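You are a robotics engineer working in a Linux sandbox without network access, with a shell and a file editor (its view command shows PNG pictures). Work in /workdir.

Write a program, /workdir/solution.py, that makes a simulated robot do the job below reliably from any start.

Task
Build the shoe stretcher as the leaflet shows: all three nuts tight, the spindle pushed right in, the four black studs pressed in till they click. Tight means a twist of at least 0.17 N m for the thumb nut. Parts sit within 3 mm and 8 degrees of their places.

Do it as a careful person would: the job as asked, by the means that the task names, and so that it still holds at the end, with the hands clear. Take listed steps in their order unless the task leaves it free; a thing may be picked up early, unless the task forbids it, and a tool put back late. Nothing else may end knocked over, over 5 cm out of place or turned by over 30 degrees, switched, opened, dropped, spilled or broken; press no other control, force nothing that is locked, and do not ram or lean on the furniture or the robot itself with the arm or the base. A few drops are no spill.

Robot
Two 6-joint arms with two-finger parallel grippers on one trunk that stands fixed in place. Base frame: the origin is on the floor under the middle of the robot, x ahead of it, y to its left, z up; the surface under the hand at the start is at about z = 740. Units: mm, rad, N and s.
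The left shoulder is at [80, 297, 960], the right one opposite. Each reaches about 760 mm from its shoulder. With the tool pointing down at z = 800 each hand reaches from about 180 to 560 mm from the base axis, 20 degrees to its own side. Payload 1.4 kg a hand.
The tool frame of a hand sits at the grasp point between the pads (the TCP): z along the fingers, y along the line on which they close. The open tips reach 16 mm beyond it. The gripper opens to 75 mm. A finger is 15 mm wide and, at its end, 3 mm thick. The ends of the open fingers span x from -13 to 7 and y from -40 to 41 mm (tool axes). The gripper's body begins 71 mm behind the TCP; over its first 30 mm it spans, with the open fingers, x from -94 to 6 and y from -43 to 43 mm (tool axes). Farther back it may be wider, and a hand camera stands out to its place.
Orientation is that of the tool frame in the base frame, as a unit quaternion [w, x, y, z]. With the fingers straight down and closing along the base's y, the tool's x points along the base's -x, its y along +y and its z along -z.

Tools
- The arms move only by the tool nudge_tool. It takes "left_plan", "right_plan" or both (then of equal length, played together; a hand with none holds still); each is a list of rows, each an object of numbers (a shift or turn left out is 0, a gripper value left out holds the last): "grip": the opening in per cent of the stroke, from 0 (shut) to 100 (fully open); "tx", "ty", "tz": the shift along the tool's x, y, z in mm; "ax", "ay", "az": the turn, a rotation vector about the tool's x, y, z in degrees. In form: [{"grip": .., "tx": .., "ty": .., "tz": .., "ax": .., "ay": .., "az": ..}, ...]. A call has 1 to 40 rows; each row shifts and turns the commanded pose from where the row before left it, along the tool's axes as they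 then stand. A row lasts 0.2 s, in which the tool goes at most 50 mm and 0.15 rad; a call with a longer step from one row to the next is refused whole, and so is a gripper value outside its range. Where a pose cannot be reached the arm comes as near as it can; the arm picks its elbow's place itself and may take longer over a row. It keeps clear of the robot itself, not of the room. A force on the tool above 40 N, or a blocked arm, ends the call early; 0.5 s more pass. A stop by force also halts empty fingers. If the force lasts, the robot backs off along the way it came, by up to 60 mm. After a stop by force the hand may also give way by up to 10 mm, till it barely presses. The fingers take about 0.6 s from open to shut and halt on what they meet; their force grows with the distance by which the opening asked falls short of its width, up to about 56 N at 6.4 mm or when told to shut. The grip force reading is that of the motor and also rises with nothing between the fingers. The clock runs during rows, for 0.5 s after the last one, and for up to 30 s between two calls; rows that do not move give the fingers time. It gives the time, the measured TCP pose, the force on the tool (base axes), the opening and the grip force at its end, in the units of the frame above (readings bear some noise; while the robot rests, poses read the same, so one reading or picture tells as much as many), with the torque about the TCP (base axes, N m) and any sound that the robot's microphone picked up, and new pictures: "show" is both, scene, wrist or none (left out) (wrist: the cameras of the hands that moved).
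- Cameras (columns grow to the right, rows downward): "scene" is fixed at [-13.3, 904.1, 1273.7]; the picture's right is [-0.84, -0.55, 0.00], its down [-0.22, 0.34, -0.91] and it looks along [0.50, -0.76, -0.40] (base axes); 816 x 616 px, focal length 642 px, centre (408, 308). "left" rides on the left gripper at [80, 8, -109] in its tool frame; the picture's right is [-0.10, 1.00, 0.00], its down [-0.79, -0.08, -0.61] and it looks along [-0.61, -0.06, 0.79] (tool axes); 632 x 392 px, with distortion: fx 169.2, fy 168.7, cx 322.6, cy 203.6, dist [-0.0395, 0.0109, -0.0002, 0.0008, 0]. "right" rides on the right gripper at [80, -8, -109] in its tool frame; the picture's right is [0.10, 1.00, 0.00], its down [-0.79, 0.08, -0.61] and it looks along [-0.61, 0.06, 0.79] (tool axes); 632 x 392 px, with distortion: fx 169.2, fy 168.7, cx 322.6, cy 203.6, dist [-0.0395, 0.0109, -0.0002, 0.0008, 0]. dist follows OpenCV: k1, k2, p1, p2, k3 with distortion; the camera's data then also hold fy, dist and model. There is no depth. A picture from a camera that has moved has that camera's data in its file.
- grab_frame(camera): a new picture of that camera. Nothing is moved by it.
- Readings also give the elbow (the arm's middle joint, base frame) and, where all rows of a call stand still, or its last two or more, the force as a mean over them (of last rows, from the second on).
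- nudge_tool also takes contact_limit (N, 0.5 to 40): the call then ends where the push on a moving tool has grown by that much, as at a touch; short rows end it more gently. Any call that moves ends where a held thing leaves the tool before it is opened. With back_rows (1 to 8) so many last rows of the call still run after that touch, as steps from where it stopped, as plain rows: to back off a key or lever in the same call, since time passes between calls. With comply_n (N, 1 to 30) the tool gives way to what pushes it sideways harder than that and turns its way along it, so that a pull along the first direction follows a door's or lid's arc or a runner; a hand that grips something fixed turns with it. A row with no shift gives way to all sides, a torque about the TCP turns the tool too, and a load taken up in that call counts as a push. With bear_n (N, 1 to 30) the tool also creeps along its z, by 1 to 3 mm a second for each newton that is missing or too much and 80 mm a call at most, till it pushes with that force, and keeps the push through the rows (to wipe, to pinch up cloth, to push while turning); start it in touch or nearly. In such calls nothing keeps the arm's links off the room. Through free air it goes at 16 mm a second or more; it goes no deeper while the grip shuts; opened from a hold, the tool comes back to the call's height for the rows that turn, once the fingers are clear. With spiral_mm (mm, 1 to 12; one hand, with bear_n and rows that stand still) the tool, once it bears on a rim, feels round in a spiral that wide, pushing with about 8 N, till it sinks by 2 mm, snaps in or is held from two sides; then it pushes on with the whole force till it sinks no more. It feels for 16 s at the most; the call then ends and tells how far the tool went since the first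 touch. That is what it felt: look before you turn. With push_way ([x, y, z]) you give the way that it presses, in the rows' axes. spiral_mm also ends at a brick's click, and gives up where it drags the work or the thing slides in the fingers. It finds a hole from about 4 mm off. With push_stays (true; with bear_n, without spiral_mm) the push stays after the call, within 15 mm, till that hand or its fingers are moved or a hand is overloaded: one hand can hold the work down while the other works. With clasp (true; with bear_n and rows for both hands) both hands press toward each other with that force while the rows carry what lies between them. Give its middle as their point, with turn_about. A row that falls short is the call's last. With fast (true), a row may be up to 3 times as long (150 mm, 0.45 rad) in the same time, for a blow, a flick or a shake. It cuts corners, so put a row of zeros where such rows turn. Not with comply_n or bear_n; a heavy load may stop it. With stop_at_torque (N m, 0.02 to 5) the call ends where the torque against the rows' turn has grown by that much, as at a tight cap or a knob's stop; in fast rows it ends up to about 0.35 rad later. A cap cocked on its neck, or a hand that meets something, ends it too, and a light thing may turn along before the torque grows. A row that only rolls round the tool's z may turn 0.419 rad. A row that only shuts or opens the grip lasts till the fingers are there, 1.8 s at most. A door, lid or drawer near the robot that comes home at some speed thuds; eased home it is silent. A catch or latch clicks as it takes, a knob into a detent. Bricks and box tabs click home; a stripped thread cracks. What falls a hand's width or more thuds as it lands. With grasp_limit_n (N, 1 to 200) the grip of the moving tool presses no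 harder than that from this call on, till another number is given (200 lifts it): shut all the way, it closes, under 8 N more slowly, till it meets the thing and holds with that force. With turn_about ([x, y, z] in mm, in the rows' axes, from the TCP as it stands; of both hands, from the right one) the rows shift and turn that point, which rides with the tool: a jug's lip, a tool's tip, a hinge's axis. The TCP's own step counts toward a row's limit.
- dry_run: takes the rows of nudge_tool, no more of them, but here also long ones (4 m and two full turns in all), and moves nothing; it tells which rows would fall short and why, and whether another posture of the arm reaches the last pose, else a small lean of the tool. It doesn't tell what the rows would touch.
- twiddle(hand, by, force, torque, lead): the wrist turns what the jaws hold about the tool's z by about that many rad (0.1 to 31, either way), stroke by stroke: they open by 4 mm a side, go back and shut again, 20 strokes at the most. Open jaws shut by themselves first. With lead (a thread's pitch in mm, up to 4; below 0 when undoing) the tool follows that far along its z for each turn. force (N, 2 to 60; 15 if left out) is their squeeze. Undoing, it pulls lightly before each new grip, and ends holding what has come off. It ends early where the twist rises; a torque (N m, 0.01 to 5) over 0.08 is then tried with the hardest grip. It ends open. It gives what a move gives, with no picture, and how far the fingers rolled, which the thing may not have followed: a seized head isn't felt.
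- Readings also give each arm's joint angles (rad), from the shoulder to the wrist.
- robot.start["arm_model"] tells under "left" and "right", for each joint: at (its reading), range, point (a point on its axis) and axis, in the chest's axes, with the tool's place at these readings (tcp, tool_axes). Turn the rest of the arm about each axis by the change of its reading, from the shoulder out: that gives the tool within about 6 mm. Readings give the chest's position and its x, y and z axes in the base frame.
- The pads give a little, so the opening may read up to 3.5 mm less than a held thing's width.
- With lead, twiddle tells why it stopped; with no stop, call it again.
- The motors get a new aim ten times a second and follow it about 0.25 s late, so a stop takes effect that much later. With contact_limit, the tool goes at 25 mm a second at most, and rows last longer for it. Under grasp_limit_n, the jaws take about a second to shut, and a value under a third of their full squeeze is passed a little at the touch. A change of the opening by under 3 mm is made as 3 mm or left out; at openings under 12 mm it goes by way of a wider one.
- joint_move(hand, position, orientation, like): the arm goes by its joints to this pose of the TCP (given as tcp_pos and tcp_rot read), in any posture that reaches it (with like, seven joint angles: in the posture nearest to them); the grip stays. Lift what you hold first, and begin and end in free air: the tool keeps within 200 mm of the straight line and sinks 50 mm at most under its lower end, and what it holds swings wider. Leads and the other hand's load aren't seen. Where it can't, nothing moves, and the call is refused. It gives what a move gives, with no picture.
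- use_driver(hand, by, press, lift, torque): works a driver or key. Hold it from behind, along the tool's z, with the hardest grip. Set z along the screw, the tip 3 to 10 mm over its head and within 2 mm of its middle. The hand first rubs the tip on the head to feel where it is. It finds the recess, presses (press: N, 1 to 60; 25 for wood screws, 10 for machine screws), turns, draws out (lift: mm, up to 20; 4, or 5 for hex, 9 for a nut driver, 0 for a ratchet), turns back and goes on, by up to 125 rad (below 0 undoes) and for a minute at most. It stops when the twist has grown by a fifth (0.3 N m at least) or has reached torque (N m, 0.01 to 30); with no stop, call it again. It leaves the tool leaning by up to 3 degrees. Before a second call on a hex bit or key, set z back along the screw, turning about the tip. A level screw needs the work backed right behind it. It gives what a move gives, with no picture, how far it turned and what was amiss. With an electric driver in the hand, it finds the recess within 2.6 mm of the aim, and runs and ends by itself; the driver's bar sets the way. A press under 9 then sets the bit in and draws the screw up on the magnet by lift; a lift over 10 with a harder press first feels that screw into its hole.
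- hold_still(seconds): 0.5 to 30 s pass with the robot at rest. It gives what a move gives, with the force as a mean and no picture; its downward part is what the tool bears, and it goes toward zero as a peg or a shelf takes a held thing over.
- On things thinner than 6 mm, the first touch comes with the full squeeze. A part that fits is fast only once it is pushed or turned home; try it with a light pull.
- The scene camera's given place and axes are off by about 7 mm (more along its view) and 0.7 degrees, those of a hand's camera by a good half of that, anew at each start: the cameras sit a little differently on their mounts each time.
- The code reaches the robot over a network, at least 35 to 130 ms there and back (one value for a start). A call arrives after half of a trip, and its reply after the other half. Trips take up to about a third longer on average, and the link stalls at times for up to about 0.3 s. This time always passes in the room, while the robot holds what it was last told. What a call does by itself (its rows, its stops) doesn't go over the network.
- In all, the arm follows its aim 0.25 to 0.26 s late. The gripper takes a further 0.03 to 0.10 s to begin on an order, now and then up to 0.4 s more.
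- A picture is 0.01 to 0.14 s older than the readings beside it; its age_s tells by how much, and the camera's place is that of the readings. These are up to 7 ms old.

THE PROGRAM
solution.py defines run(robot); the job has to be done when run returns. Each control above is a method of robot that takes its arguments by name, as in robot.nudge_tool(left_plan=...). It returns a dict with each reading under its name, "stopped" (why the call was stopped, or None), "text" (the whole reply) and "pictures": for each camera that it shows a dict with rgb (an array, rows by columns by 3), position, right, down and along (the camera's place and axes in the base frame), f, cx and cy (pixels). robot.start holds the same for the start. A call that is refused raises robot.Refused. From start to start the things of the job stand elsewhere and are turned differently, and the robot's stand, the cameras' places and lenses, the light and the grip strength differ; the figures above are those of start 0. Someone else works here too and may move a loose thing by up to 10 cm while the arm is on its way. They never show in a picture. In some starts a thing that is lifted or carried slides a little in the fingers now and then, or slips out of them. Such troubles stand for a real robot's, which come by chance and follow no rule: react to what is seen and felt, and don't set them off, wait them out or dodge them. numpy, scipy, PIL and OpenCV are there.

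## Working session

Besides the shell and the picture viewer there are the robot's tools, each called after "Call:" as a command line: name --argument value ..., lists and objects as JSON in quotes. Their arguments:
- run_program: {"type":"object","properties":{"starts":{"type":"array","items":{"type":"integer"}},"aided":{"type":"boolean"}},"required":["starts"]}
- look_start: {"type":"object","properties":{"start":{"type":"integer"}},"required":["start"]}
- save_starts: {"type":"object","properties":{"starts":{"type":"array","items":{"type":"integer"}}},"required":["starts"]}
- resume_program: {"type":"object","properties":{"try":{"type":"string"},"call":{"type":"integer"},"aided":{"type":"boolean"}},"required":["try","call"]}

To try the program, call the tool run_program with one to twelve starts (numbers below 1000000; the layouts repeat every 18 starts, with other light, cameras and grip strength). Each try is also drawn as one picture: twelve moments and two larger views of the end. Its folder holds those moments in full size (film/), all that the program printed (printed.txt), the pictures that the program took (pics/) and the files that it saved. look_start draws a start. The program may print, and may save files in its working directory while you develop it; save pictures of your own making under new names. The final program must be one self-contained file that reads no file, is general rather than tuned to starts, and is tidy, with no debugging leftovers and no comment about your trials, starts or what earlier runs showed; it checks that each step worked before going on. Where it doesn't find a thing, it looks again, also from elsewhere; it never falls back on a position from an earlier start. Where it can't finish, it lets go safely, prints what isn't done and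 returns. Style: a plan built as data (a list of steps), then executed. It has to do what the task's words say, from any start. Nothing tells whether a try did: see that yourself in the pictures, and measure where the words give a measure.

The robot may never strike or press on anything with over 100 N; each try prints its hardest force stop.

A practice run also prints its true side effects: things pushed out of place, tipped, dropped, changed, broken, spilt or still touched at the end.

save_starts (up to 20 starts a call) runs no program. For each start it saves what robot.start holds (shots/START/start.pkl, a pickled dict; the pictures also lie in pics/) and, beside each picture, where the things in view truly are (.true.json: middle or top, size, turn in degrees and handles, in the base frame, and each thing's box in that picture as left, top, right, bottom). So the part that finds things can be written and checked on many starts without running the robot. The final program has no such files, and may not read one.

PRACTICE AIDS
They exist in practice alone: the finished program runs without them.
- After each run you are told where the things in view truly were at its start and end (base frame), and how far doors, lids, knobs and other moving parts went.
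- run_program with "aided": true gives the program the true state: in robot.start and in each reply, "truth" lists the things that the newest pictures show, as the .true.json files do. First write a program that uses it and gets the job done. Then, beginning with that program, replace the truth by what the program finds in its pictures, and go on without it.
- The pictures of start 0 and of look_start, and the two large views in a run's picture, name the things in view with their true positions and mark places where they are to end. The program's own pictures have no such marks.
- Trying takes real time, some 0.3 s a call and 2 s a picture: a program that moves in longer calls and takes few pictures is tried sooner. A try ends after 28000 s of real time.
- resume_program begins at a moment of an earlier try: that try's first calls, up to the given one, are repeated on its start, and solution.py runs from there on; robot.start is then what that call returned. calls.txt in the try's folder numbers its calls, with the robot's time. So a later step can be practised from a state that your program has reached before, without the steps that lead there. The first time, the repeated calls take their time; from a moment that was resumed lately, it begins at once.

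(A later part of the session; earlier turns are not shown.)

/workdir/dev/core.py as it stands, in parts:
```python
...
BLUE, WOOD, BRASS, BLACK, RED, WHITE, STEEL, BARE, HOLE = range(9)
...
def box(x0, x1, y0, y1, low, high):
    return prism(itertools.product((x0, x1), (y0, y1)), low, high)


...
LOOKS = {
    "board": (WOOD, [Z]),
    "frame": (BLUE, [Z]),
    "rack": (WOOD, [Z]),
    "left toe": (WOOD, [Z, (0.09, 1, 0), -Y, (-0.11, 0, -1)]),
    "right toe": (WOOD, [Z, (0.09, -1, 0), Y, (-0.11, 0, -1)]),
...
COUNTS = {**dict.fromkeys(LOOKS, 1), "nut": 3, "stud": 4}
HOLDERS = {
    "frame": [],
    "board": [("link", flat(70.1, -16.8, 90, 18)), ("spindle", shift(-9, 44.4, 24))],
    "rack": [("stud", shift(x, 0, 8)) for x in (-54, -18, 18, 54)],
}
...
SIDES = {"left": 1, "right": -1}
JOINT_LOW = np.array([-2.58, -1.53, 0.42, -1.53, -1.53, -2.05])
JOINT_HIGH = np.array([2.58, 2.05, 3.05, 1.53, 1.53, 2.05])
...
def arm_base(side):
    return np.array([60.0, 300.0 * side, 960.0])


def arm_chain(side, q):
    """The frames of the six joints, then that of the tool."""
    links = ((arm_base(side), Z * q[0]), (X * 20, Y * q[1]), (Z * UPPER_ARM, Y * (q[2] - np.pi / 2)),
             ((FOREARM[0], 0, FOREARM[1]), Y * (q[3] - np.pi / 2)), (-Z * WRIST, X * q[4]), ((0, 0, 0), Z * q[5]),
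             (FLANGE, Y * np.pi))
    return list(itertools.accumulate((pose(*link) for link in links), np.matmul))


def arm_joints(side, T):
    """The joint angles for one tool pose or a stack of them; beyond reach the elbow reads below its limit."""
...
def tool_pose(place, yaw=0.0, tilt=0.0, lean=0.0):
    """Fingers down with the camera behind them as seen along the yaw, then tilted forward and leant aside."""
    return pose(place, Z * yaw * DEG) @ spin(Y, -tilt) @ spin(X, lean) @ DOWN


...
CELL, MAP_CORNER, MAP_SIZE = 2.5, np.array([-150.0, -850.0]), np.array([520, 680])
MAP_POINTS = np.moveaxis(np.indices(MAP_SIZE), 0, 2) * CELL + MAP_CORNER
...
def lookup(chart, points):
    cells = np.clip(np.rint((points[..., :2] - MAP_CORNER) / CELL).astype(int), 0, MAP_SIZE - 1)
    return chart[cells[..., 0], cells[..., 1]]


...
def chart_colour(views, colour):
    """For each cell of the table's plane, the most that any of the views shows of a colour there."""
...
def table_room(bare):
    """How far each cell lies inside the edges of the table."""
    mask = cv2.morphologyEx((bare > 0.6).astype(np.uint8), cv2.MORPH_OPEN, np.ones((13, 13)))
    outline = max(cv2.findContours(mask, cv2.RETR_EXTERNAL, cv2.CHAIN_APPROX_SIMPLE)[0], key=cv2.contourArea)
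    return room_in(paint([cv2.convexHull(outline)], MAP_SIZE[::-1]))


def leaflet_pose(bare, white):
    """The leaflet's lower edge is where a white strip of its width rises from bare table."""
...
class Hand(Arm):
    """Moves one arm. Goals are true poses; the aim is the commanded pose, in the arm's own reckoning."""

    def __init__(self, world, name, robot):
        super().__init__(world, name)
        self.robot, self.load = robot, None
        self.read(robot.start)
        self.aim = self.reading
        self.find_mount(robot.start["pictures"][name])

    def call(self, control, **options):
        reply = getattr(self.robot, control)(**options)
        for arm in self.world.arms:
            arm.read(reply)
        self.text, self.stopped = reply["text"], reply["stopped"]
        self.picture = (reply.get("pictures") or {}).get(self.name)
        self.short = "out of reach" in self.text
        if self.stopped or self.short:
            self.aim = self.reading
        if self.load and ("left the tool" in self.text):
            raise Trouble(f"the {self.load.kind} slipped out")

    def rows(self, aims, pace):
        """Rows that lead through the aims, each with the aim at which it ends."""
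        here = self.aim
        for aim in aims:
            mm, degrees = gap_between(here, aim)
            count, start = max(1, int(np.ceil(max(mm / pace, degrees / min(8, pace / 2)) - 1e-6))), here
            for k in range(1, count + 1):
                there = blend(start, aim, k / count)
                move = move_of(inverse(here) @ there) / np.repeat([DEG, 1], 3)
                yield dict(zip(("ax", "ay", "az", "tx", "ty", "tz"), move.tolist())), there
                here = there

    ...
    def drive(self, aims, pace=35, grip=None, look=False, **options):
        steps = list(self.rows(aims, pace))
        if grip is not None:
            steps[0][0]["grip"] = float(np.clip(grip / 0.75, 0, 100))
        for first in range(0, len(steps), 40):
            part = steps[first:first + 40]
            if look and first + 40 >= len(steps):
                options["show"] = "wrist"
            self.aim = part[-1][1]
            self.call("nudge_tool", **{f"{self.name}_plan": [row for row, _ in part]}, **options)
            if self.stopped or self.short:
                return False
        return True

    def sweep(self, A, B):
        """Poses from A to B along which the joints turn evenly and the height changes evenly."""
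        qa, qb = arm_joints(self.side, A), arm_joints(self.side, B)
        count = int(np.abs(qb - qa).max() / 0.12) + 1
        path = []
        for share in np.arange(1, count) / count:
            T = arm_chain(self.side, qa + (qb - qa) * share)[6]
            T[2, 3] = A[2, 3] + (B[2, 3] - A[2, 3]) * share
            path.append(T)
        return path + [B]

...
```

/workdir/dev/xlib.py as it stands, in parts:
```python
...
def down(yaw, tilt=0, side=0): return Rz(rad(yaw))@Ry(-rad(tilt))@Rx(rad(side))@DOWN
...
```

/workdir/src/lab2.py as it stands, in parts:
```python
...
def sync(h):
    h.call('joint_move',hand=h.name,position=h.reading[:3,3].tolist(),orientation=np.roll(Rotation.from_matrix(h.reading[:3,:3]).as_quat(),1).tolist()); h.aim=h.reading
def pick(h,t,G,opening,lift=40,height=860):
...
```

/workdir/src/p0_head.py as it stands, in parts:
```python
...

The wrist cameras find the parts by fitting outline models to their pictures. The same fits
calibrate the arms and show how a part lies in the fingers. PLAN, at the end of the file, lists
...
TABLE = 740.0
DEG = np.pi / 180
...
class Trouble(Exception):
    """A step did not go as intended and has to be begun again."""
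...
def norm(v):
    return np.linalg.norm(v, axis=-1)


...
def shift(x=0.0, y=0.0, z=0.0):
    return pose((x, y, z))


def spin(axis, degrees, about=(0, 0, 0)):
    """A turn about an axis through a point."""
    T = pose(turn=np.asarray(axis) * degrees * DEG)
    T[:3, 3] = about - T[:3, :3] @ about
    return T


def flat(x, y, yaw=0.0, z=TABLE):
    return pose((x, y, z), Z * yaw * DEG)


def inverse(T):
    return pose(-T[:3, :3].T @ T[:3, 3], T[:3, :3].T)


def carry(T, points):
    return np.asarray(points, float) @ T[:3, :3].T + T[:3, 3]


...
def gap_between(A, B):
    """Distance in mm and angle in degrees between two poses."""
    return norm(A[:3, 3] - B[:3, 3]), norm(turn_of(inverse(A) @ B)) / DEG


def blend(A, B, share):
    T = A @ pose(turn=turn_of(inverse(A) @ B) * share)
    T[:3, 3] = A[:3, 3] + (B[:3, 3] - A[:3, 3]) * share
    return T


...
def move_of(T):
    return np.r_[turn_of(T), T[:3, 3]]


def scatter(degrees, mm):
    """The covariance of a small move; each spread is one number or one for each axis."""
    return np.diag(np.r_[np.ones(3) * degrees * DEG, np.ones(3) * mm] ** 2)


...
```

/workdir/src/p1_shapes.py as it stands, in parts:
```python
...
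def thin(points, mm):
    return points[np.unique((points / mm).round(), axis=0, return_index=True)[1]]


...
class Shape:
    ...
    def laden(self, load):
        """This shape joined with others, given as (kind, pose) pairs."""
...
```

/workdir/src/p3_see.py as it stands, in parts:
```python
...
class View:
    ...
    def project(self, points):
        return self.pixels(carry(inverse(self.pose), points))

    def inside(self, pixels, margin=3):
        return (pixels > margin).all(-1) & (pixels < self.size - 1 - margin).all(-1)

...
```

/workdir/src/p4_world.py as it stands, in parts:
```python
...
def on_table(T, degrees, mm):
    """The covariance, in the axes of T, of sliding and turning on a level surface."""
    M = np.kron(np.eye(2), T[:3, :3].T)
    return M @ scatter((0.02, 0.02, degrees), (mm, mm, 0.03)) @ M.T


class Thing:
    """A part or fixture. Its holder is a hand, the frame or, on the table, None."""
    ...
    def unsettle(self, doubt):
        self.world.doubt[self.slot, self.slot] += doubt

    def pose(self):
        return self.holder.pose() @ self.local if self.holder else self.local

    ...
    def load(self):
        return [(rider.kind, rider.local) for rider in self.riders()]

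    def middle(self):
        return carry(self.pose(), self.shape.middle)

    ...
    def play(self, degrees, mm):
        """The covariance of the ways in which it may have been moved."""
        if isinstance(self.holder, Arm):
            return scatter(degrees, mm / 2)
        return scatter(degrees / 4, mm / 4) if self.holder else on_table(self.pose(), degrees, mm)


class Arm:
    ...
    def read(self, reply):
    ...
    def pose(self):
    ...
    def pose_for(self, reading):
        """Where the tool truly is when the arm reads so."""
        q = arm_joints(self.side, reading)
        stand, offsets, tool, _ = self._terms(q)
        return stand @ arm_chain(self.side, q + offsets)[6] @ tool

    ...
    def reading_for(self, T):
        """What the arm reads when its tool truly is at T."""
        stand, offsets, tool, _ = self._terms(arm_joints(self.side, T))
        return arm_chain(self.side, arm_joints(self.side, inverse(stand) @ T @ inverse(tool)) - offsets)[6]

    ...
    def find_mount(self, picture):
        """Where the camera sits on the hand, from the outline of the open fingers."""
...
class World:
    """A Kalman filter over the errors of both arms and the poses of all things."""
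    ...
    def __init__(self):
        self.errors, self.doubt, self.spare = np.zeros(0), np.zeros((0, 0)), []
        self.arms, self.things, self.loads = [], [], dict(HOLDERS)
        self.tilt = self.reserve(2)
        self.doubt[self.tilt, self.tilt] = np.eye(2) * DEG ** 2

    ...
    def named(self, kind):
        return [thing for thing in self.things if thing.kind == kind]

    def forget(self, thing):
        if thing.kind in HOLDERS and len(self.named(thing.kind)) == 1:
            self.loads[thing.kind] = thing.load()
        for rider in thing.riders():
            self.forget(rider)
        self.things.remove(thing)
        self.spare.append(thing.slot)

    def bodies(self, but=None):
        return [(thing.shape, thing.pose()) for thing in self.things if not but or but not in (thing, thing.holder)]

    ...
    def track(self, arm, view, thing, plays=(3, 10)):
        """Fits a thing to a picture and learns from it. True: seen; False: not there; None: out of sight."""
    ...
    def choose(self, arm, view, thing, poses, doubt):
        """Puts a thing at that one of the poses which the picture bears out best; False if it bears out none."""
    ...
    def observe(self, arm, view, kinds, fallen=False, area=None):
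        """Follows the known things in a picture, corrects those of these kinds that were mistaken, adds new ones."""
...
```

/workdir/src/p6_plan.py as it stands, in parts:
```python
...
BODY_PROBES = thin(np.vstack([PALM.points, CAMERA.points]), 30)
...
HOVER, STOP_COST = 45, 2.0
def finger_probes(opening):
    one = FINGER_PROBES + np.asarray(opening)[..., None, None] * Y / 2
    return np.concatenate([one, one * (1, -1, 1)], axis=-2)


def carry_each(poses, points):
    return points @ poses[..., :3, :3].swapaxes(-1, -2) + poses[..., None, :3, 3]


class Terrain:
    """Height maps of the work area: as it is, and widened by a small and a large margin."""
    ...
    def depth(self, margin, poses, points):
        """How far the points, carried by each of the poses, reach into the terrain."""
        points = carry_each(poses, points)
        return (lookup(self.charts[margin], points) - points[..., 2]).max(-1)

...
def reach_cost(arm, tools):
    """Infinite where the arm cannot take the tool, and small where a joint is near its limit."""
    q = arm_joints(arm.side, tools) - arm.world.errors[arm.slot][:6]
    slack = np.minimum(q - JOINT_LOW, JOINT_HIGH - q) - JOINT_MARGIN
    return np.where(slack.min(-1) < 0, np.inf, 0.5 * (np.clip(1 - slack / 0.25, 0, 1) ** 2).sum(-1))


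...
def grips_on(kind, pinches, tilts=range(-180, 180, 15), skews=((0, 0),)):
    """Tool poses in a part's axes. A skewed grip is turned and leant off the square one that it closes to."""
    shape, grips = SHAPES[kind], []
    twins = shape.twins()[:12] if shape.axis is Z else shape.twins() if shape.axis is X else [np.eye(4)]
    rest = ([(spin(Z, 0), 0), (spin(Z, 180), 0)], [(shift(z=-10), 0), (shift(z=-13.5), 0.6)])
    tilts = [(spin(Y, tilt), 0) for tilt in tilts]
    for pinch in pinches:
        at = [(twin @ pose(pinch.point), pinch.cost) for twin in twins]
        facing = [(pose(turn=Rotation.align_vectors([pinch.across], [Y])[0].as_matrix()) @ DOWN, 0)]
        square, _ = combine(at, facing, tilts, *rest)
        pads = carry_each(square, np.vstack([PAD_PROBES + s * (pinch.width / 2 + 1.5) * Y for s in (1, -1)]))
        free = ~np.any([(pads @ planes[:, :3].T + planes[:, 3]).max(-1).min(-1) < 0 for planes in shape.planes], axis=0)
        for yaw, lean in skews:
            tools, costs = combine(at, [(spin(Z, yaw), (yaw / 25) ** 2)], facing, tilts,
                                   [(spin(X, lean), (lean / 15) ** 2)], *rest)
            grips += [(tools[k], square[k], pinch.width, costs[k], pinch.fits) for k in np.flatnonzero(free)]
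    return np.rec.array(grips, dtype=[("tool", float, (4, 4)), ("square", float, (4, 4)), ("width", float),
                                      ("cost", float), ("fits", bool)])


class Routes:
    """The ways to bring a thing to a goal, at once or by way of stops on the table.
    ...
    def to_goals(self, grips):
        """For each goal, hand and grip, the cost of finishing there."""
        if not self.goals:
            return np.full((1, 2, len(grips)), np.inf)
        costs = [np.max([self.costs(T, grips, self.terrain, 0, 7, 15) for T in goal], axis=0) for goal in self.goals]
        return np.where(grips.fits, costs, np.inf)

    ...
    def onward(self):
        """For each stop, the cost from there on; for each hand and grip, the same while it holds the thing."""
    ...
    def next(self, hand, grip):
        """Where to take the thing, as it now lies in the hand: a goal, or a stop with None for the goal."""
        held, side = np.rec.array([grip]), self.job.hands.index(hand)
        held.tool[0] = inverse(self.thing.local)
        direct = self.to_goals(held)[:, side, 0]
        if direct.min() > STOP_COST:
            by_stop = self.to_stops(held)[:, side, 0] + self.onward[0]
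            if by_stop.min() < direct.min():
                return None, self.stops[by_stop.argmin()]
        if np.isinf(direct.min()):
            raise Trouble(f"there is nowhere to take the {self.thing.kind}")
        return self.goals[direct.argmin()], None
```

```bash
cd /workdir/src; export OMP_NUM_THREADS=1 OPENBLAS_NUM_THREADS=1
cat > p7_hand.py <<'E'


# ---------------------------------------------------------------- moving

class Hand(Arm):
    """Moves one arm. Goals are true poses; the aim is the commanded pose, in the arm's own reckoning."""

    def __init__(self, world, name, robot):
        super().__init__(world, name)
        self.robot, self.load, self.parked, self.adrift = robot, None, False, False
        self.take_in(robot.start)
        self.read(robot.start)
        self.aim = self.reading
        self.find_mount(robot.start["pictures"][name])

    def take_in(self, reply):
        self.text, self.joints = reply.get("text") or "", reply[f"{self.name}_joint angles"]

    def call(self, control, **options):
        """Uses a control of the robot. False if the move was stopped or fell short."""
        try:
            reply = getattr(self.robot, control)(**options)
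        except self.robot.Refused as refusal:
            self.aim, self.adrift = self.reading, True
            raise Trouble(f"the robot refused a move: {refusal}") from None
        self.take_in(reply)
        for arm in self.world.arms:
            arm.read(reply)
        done = not reply["stopped"] and "out of reach" not in self.text
        if not done:
            self.aim, self.adrift = self.reading, True
        if self.load and "left the tool" in self.text:
            raise Trouble(f"the {self.drop().kind} slipped out")
        return done

    def drop(self):
        """Notes that the hand no longer has its load."""
        thing, self.load = self.load, None
        self.world.lose(thing)
        return thing

    def reset_aim(self):
        """After a stop the command is only roughly known; a joint move sets it anew."""
        if self.adrift:
            self.aim, self.adrift = self.reading, False
            self.call("joint_move", hand=self.name, position=self.aim[:3, 3].tolist(), like=list(self.joints),
                      orientation=np.roll(Rotation.from_matrix(self.aim[:3, :3]).as_quat(), 1).tolist())

    def rows(self, aims, pace, degrees_a_row):
        """Rows that lead through the aims, each with the aim at which it ends."""
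        here = self.aim
        for aim in aims:
            mm, degrees = gap_between(here, aim)
            count, start = max(1, int(np.ceil(max(mm / pace, degrees / degrees_a_row) - 1e-6))), here
            for k in range(1, count + 1):
                there = blend(start, aim, k / count)
                move = move_of(inverse(here) @ there) / np.repeat([DEG, 1], 3)
                yield dict(zip(("ax", "ay", "az", "tx", "ty", "tz"), move.tolist())), there
                here = there

    def drive(self, aims, pace, opening=None, **options):
        """Goes through aims at so many mm a row. False if it was stopped on the way."""
        steps = list(self.rows(aims, pace, 24 if options.get("fast") else min(8.4, pace / 2)))
        if opening is not None:
            steps[0][0]["grip"] = float(np.clip(opening / 0.75, 0, 100))
        for first in range(0, len(steps), 40):
            part = steps[first:first + 40]
            self.aim = part[-1][1]
            if not self.call("nudge_tool", **{f"{self.name}_plan": [row for row, _ in part]}, **options):
                return False
        return True

    def go(self, goals, pace, opening=None, **options):
        return self.drive([self.reading_for(T) for T in goals], pace, opening, **options)

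    def ease(self, goal, pace):
        """Goes on down to a goal, allowing for how far the tool now trails its command sideways."""
        lag = np.clip(self.aim[:3, 3] - self.reading[:3, 3], -2, 2) * (0.8, 0.8, 0)
        return self.drive([shift(*lag) @ self.reading_for(goal)], pace)

    def rise(self, mm, pace=14):
        self.drive([shift(z=mm) @ self.aim], pace)

    def grip(self, opening):
        self.drive([self.aim], 1, opening)

    def sweep(self, A, B):
        """Poses from A to B along which the joints turn evenly and the height changes evenly."""
        qa, qb = arm_joints(self.side, A), arm_joints(self.side, B)
        count = int(max(np.abs(qb - qa).max() / 0.068, gap_between(A, B)[0] / 18)) + 1
        path = np.array([arm_chain(self.side, q)[6] for q in np.linspace(qa, qb, count + 1)])
        path[:, 2, 3] = np.linspace(A[2, 3], B[2, 3], count + 1)
        path[0], path[-1] = A, B
        return path

    def drawn_in(self, T):
        """The tool upright and near the shoulder, on the same bearing and with the same roll."""
        q = arm_joints(self.side, T)
        place = arm_base(self.side) + (360 * np.cos(q[0]), 360 * np.sin(q[0]), -110)
        return tool_pose(place, (q[0] + np.clip(q[5], -1.6, 1.6)) / DEG)

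    def path_to(self, goal, terrain, opening):
        """A path that keeps the hand and its load above the terrain."""
        here, paths = self.pose(), []
        points = [finger_probes(opening), finger_probes(self.opening), BODY_PROBES]
        points += [carry(self.load.local, self.load.shape.laden(self.load.load()).probes)] if self.load else []
        for stations in ([here, goal], [here, self.drawn_in(here), self.drawn_in(goal), goal]):
            path = np.vstack([self.sweep(A, B) for A, B in zip(stations, stations[1:])])
            needed = np.maximum(terrain.depth(2, path, np.vstack(points)) + (13 if self.load else 24), 0)
            apart = np.abs(np.arange(len(path))[:, None] - np.arange(len(path)))
            lifts = (needed - 8 * np.maximum(apart - 2, 0)).max(1).clip(0)
            path[:, 2, 3] += lifts
            q = arm_joints(self.side, path)
            beyond = np.maximum(JOINT_LOW - q, q - JOINT_HIGH).clip(0).max()
            path = [path[0]] * (1 + (lifts[0] > 8)) + [*path[2:-1:2]] + [path[-1]] * (1 + (lifts[-1] > 8)) + [goal]
            paths.append((len(path) + lifts.max() / 5 + 500 * beyond, path))
        return min(paths, key=lambda entry: entry[0])[1]

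    def travel(self, goal, terrain, opening=None):
        self.reset_aim()
        self.parked = False
        path = self.path_to(goal, terrain, self.opening if opening is None else opening)
        if not self.go(path, 45, opening) and gap_between(self.pose(), goal)[0] > 12:
            raise Trouble(f"the {self.name} hand did not get to its goal")

    def snapshot(self):
        return self.world.view(self, self.robot.grab_frame(camera=self.name)["pictures"][self.name])

    def look(self, *wanted):
        """Updates the things near the camera; tells for each wanted one whether it is about where it should be."""
        world, view = self.world, self.snapshot()
        near = [(norm(t.middle() - view.pose[:3, 3]), t) for t in world.things
                if t.kind in LOOKS and not t.holder and t not in wanted and view.inside(view.project(t.middle()))]
        for distance, thing in sorted(near, key=lambda entry: entry[0] / np.sqrt(entry[1].shape.radius))[:4]:
            if distance < 400:
                world.track(self, view, thing, ())
        for thing in wanted:
            thing.unsettle(thing.play(0.3, 0.5))
        self.view = view
        return [world.track(self, view, thing) for thing in wanted]
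E
cat > p8_job.py <<'E'


# ---------------------------------------------------------------- the bench

SURVEY = (((400, 120, 920), -15, 20), ((450, 380, 920), 10, 28), ((330, 300, 900), 0, 8))
FIXTURES, PARTS = ("leaflet", "board", "rack"), [kind for kind in LOOKS if kind not in ("board", "rack")]
WORK_ZONE, SPINDLE_LANE = np.array([(-118, -50), (152, 50)]), np.array([(-372, -24), (-110, 24)])


def outside(box_corners, points):
    """How far points lie outside a rectangle."""
    return np.maximum(box_corners[0] - points[..., :2], points[..., :2] - box_corners[1]).max(-1)


class Bench:
    """Finds the things on the table, takes them and puts them down."""

    def __init__(self, robot):
        self.world = World()
        self.hands = self.world.arms = [Hand(self.world, name, robot) for name in SIDES]
        self.table, self.reserved = None, np.zeros(MAP_SIZE, bool)
        self.setbacks, self.dice = 0, np.random.default_rng(0)

    def whim(self, size):
        """After a setback, a random addition to the costs makes the next attempt a different one."""
        return self.dice.random(size) * 0.6 * self.setbacks

    def terrain(self, but=None):
        return Terrain(self.world.bodies(but))

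    def park(self, hand):
        if not hand.parked:
            hand.travel(tool_pose((230, 500 * hand.side, 950), 40 * hand.side), self.terrain(hand.load))
            hand.parked = True

    def move(self, hand, goal, opening=None):
        for other in self.hands:
            if other is not hand:
                self.park(other)
        hand.travel(goal, self.terrain(hand.load), opening)

    def survey_poses(self):
        return [(hand, tool_pose((x, y * hand.side, z), yaw * hand.side, tilt))
                for hand in self.hands for (x, y, z), yaw, tilt in SURVEY]

    def survey(self):
        """Looks over the table from both sides, and charts its edges and the leaflet."""
        shots = []
        for hand, T in self.survey_poses():
            self.move(hand, T, 75)
            shots.append((hand, hand.reading, hand.snapshot()))
            self.world.observe(hand, shots[-1][2], [kind for kind in LOOKS if kind not in ("link", "spindle", "stud")])
            shots[-1][2].blurred.clear()
        for hand, reading, view in shots:
            view.pose = hand.pose_for(reading) @ hand.mount
        bare, white = (chart_colour([view for _, _, view in shots], colour) for colour in (BARE, WHITE))
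        self.table, leaflet = table_room(bare), leaflet_pose(bare, white)
        if leaflet is not None and not self.world.named("leaflet"):
            Thing(self.world, "leaflet", leaflet @ shift(y=-8), scatter(0, 0))
        self.complete()

    def viewpoints(self, spot, count):
        """Hands and tool poses from which a spot is seen well, from different sides."""
        terrain, options, chosen = self.terrain(), [], []
        for hand, turn, tilt, far in itertools.product(self.hands, range(-90, 91, 30), (0, 15, 30, 45), (115, 170)):
            bearing = np.arctan2(*(spot - arm_base(hand.side))[1::-1]) / DEG
            T = tool_pose((*spot[:2], TABLE + 15), bearing + turn, tilt) @ shift(-30, 0, -far)
            if terrain.depth(2, T, np.vstack([finger_probes(75), BODY_PROBES])) < -20 and not hand.load:
                options.append((reach_cost(hand, T) + abs(turn) / 90 + abs(tilt - 15) / 40 + far / 200, hand, T))
        for cost, hand, T in sorted(options, key=lambda option: option[0]):
            if np.isfinite(cost) and len(chosen) < count and all(gap_between(T, S)[1] > 50 for _, S in chosen):
                chosen.append((hand, T))
        return chosen

    def missing(self):
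        """The kinds to look for: parts that are unaccounted for, or what they lie on."""
        world = self.world
        holders = [kind for kind in HOLDERS if not world.named(kind) and (world.loads[kind] or kind == "frame")]
        riding = [kind for holder in holders for kind, _ in world.loads[holder]]
        return holders + [kind for kind in PARTS[1:] if len(world.named(kind)) + riding.count(kind) < COUNTS[kind]]

    def lookouts(self):
        """Where to look from: around the places where things were lost, then all over the table."""
        for spot in self.world.lost:
            yield from ((*viewpoint, (spot, 220)) for viewpoint in self.viewpoints(spot, 3))
        for x, y in ((380, 0), (380, -260), (380, 260), (620, -250), (620, 0), (620, 250), (620, 470), (240, 130),
                     (240, -130), (350, 470), (400, -470)):
            yield from ((*viewpoint, None) for viewpoint in self.viewpoints(np.array([x, y, TABLE]), 1))
        yield from ((*viewpoint, None) for viewpoint in self.survey_poses())

    def complete(self):
        """Looks around until every part is accounted for."""
        lookouts = self.lookouts()
        while self.missing():
            hand, T, area = next(lookouts, (None, None, None))
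            if not hand:
                raise Trouble(f"not found: {', '.join(self.missing())}")
            self.move(hand, T, 75)
            view = hand.snapshot()
            self.world.observe(hand, view, self.look_alikes(*self.missing()), area=area)
            if self.missing() and self.world.lost:
                self.world.observe(hand, view, self.missing(), True, area)
        self.world.lost.clear()

    def look_alikes(self, *kinds):
        """These kinds, and the loose parts that may have been taken for them."""
        colours = {LOOKS[kind][0] for kind in kinds}
        return sorted({*kinds, *(t.kind for t in self.world.things
                                 if t.kind in PARTS and not t.holder and LOOKS[t.kind][0] in colours)})

    def confirm(self, hand, thing):
        """Looks at a thing that is about to be taken; True if it is what and where it was thought to be."""
        world, before = self.world, thing.pose()
        seen = hand.look(*filter(None, [thing.holder]), thing)
        if thing.holder and seen[0] is False and not seen[-1]:
            world.lose(thing.holder)
        elif not thing.holder and thing.kind != "frame" and (not seen[-1] or thing.nearest > 240):
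            world.observe(hand, hand.view, self.look_alikes(thing.kind), before[2, 2] < 0.9, (thing.middle(), 140))
        if thing in world.things and not seen[-1]:
            world.lose(thing)
        return thing in world.things and np.all(np.array(gap_between(before, thing.pose())) < (14, 8))

    def grasp(self, hand, thing, grip):
        """From above the grip, goes down and closes."""
        hand.go([shift(z=9) @ thing.pose() @ grip.tool], 14)
        if hand.look(thing) == [False] and thing.score < 0.3:
            self.world.lose(thing)
            raise Trouble(f"the {thing.kind} has been moved")
        tool = thing.pose() @ grip.tool
        hand.ease(shift(z=-1.5) @ tool, 4)
        if hand.pose()[2, 3] > tool[2, 3] + 4:
            raise Trouble(f"the fingers did not get down beside the {thing.kind}")
        hand.grip(0)
        if hand.opening < 1.5 or (abs(hand.opening + 1 - grip.width) > 4 and np.allclose(grip.tool, grip.square)):
            raise Trouble(f"the fingers did not close properly on the {thing.kind}")
        thing.place(thing.pose(), scatter(2, 1.5), hand)
        hand.load = thing

    def lift(self, hand, grip):
        """Lifts what was grasped and sees how it lies in the fingers."""
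        thing = hand.load
        hand.rise(22, 8)
        hand.look()
        poses = [blend(hand.pose() @ inverse(grip.square), thing.pose(), share) for share in (0, 0.3, 0.6, 1)]
        poses = poses[:1 if np.allclose(grip.tool, grip.square) else None]
        if thing.kind == "bearing":
            poses.append(poses[0] @ spin(Z, 90))
        if not self.world.choose(hand, hand.view, thing, poses, scatter(3, 2)):
            self.check_load(hand, [self.world.track(hand, hand.view, thing, (10, 20))])

    def check_load(self, hand, seen):
        if hand.opening < 1.5:
            raise Trouble(f"the {hand.drop().kind} slipped out")
        if seen[-1] is False:
            raise Trouble(f"it is not clear how the {hand.load.kind} lies in the fingers")

    def take(self, find, goals):
        """Picks up the thing that find names. Gives the hand, the grip and the routes onward."""
        for _ in range(5):
            self.complete()
            thing = find()
            routes = Routes(self, thing, goals())
            hand, grip, opening = routes.first()
            self.move(hand, self.above(hand, thing.pose() @ grip.tool), opening)
            if self.confirm(hand, thing):
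                self.grasp(hand, thing, grip)
                self.lift(hand, grip)
                return hand, grip, routes
        raise Trouble("a part was not where it had been seen")

    @staticmethod
    def above(hand, tool):
        """The pose from which to look at a grip."""
        return shift(z=HOVER if np.isfinite(reach_cost(hand, shift(z=HOVER) @ tool)) else 30) @ tool

    def bring(self, find, goals):
        """Takes a thing, by way of stops if need be, until a hand holds it so that it can go to one of the goals."""
        for _ in range(6):
            hand, grip, routes = self.take(find, goals)
            goal, stop = routes.next(hand, grip)
            if goal:
                return hand, goal
            self.set_down(hand, stop)
            if not routes.goals:
                return None, None
        raise Trouble("a part could not be brought round")

    def set_down(self, hand, T):
        thing = hand.load
        self.move(hand, shift(z=15) @ T @ inverse(thing.local))
        self.check_load(hand, hand.look(thing))
        hand.go([shift(z=-3.5) @ T @ inverse(thing.local)], 4)
        T = shift(*(thing.middle() - carry(T, thing.shape.middle))[:2]) @ T
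        self.let_go(hand, 14)
        thing.place(T, on_table(T, 2, 1.5) + scatter(3, 0.3) * (T[2, 2] < 0.99))
        if hand.look(thing) == [False]:
            self.world.lose(thing)

    def let_go(self, hand, spare):
        """Opens the fingers by so much and rises clear; the load stays where it is."""
        thing, hand.load = hand.load, None
        if thing:
            thing.place(thing.pose(), scatter(1, 1))
        hand.grip(hand.opening + spare)
        hand.rise(max(mm for mm in (20, 35, 50) if mm == 20 or np.isfinite(reach_cost(hand, shift(z=mm) @ hand.pose()))))

    def recover(self):
        """After a setback: puts down what is held and raises the hands."""
        for hand in self.hands:
            if hand.load and hand.opening > 1.5:
                held = np.rec.array([(inverse(hand.load.local),) * 2 + (hand.opening + 1, 0, False)], dtype=GRIP)
                self.set_down(hand, Routes(self, hand.load, []).next(hand, held[0])[1])
            elif not hand.parked:
                if hand.load:
                    hand.drop()
                self.let_go(hand, 12)

    def choose_site(self):
        """Where the frame is to lie: in easy reach, with a free lane for the spindle and few parts in the way."""
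        frame = self.world.named("frame")[0]
        sites = np.array([frame.pose()] + [flat(x, y, yaw) for x in range(280, 461, 10) for y in range(-130, 131, 10)
                                           for yaw in range(-122, -57, 8)])
        yaws = np.arctan2(sites[:, 1, 0], sites[:, 0, 0]) / DEG
        cost = (norm(sites[:, :2, 3] - (350, 0)) / 90) ** 2 + ((yaws + 90) / 30) ** 2 + self.whim(len(sites))
        cost[0] -= 1.5
        spots = carry_each(sites, np.array([(-90, 13, 0), (27, 24, 0), (27, -24, 0), (112, 16, 0), (112, -16, 0),
                                            (-260, 0, 0), (-150, 0, 0)]))
        reach = np.array([norm((spots - arm_base(side))[..., :2]) for side in SIDES.values()])
        cost += 0.1 * np.maximum(reach - 465, 240 - reach).min(0).clip(0).sum(1) + 0.1 * (280 - spots[..., 0].min(1)).clip(0)
        corners = carry_each(sites, np.array(box(*WORK_ZONE.T.ravel(), 0, 0)))
        cost += 0.3 * (25 - lookup(self.table, corners).min(1)).clip(0)
        back, gaps = np.linalg.inv(sites), {}
        for thing in self.world.things:
            if thing is not frame and not thing.holder:
                points = carry(thing.pose(), thing.shape.laden(thing.load()).probes)
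                points = carry_each(back, thin(points[points[:, 2] < TABLE + 60] * (1, 1, 0), 8))
                gap = gaps[thing] = outside(WORK_ZONE, points).min(1)
                if thing.kind in FIXTURES:
                    gap = np.minimum(gap, outside(SPINDLE_LANE, points).min(1))
                    cost += 0.03 * (35 - gap).clip(0) + 2 * (8 - gap).clip(0)
                else:
                    cost += np.where(gap < 14, 2.5, 0.04 * (40 - gap).clip(0))
        return sites[cost.argmin()]

    def lay_frame(self):
        """Clears a site and lays the frame there."""
        self.complete()
        site = self.choose_site()
        self.reserved = outside(WORK_ZONE, carry(inverse(site), np.dstack([MAP_POINTS, np.zeros(MAP_SIZE)]))) < 10

        def in_the_way():
            return next((t for t in self.world.things if t.kind in PARTS[1:] and not t.holder and outside(
                WORK_ZONE, carry(inverse(site) @ t.pose(), t.shape.probes)).min() < 12), None)

        while in_the_way():
            thing = in_the_way()
            self.bring(lambda: self.nearest(thing.kind, thing.middle()), list)
        if np.any(np.array(gap_between(self.frame().pose(), site)) > (8, 6)):
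            reserved, self.reserved = self.reserved, np.zeros(MAP_SIZE, bool)
            hand, _ = self.bring(self.frame, lambda: [[site]])
            self.set_down(hand, site)
            self.reserved = reserved
            self.complete()
        if np.any(np.array(gap_between(self.frame().pose(), site)) > (25, 15)):
            raise Trouble("the frame is not at its site")

    def frame(self):
        return self.world.named("frame")[0]

    def nearest(self, kind, spot):
        """Of the parts of a kind that are not yet built in, the nearest to a spot."""
        loose = [t for t in self.world.named(kind) if t.holder not in self.world.named("frame")]
        return min(loose, key=lambda t: norm(t.middle() - spot))
E
python - <<'E'
def sub(f,old,new,n=1):
    s=open(f).read(); assert old in s,(f,old); open(f,'w').write(s.replace(old,new))
sub('p6_plan.py','''    return np.rec.array(grips, dtype=[("tool", float, (4, 4)), ("square", float, (4, 4)), ("width", float),
                                      ("cost", float), ("fits", bool)])''','''    return np.rec.array(grips, dtype=GRIP)''')
sub('p6_plan.py','''SKEWS =''','''GRIP = [("tool", float, (4, 4)), ("square", float, (4, 4)), ("width", float), ("cost", float), ("fits", bool)]
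SKEWS =''')
sub('p6_plan.py','''        costs = [np.max([self.costs(T, grips, self.terrain, 0, 7, 15) for T in goal], axis=0) for goal in self.goals]''','''        strict = 30 if self.thing.kind == "frame" else 15
        costs = [np.max([self.costs(T, grips, self.terrain, 0, 7, strict) for T in goal], axis=0) for goal in self.goals]''')
sub('p6_plan.py','held, side = np.rec.array([grip]), self.job','held, side = np.rec.array([grip.item()], dtype=GRIP), self.job')
sub('p4_world.py','self.arms, self.things, self.loads = [], [], dict(HOLDERS)','self.arms, self.things, self.loads, self.lost = [], [], dict(HOLDERS), []')
sub('p4_world.py','''    def bodies(self, but=None):''','''    def lose(self, thing):
        """Forgets a thing, and notes where to look for it."""
        self.lost.append(thing.middle())
        self.forget(thing)

    def bodies(self, but=None):''')
E
```

```text
(no output)
```

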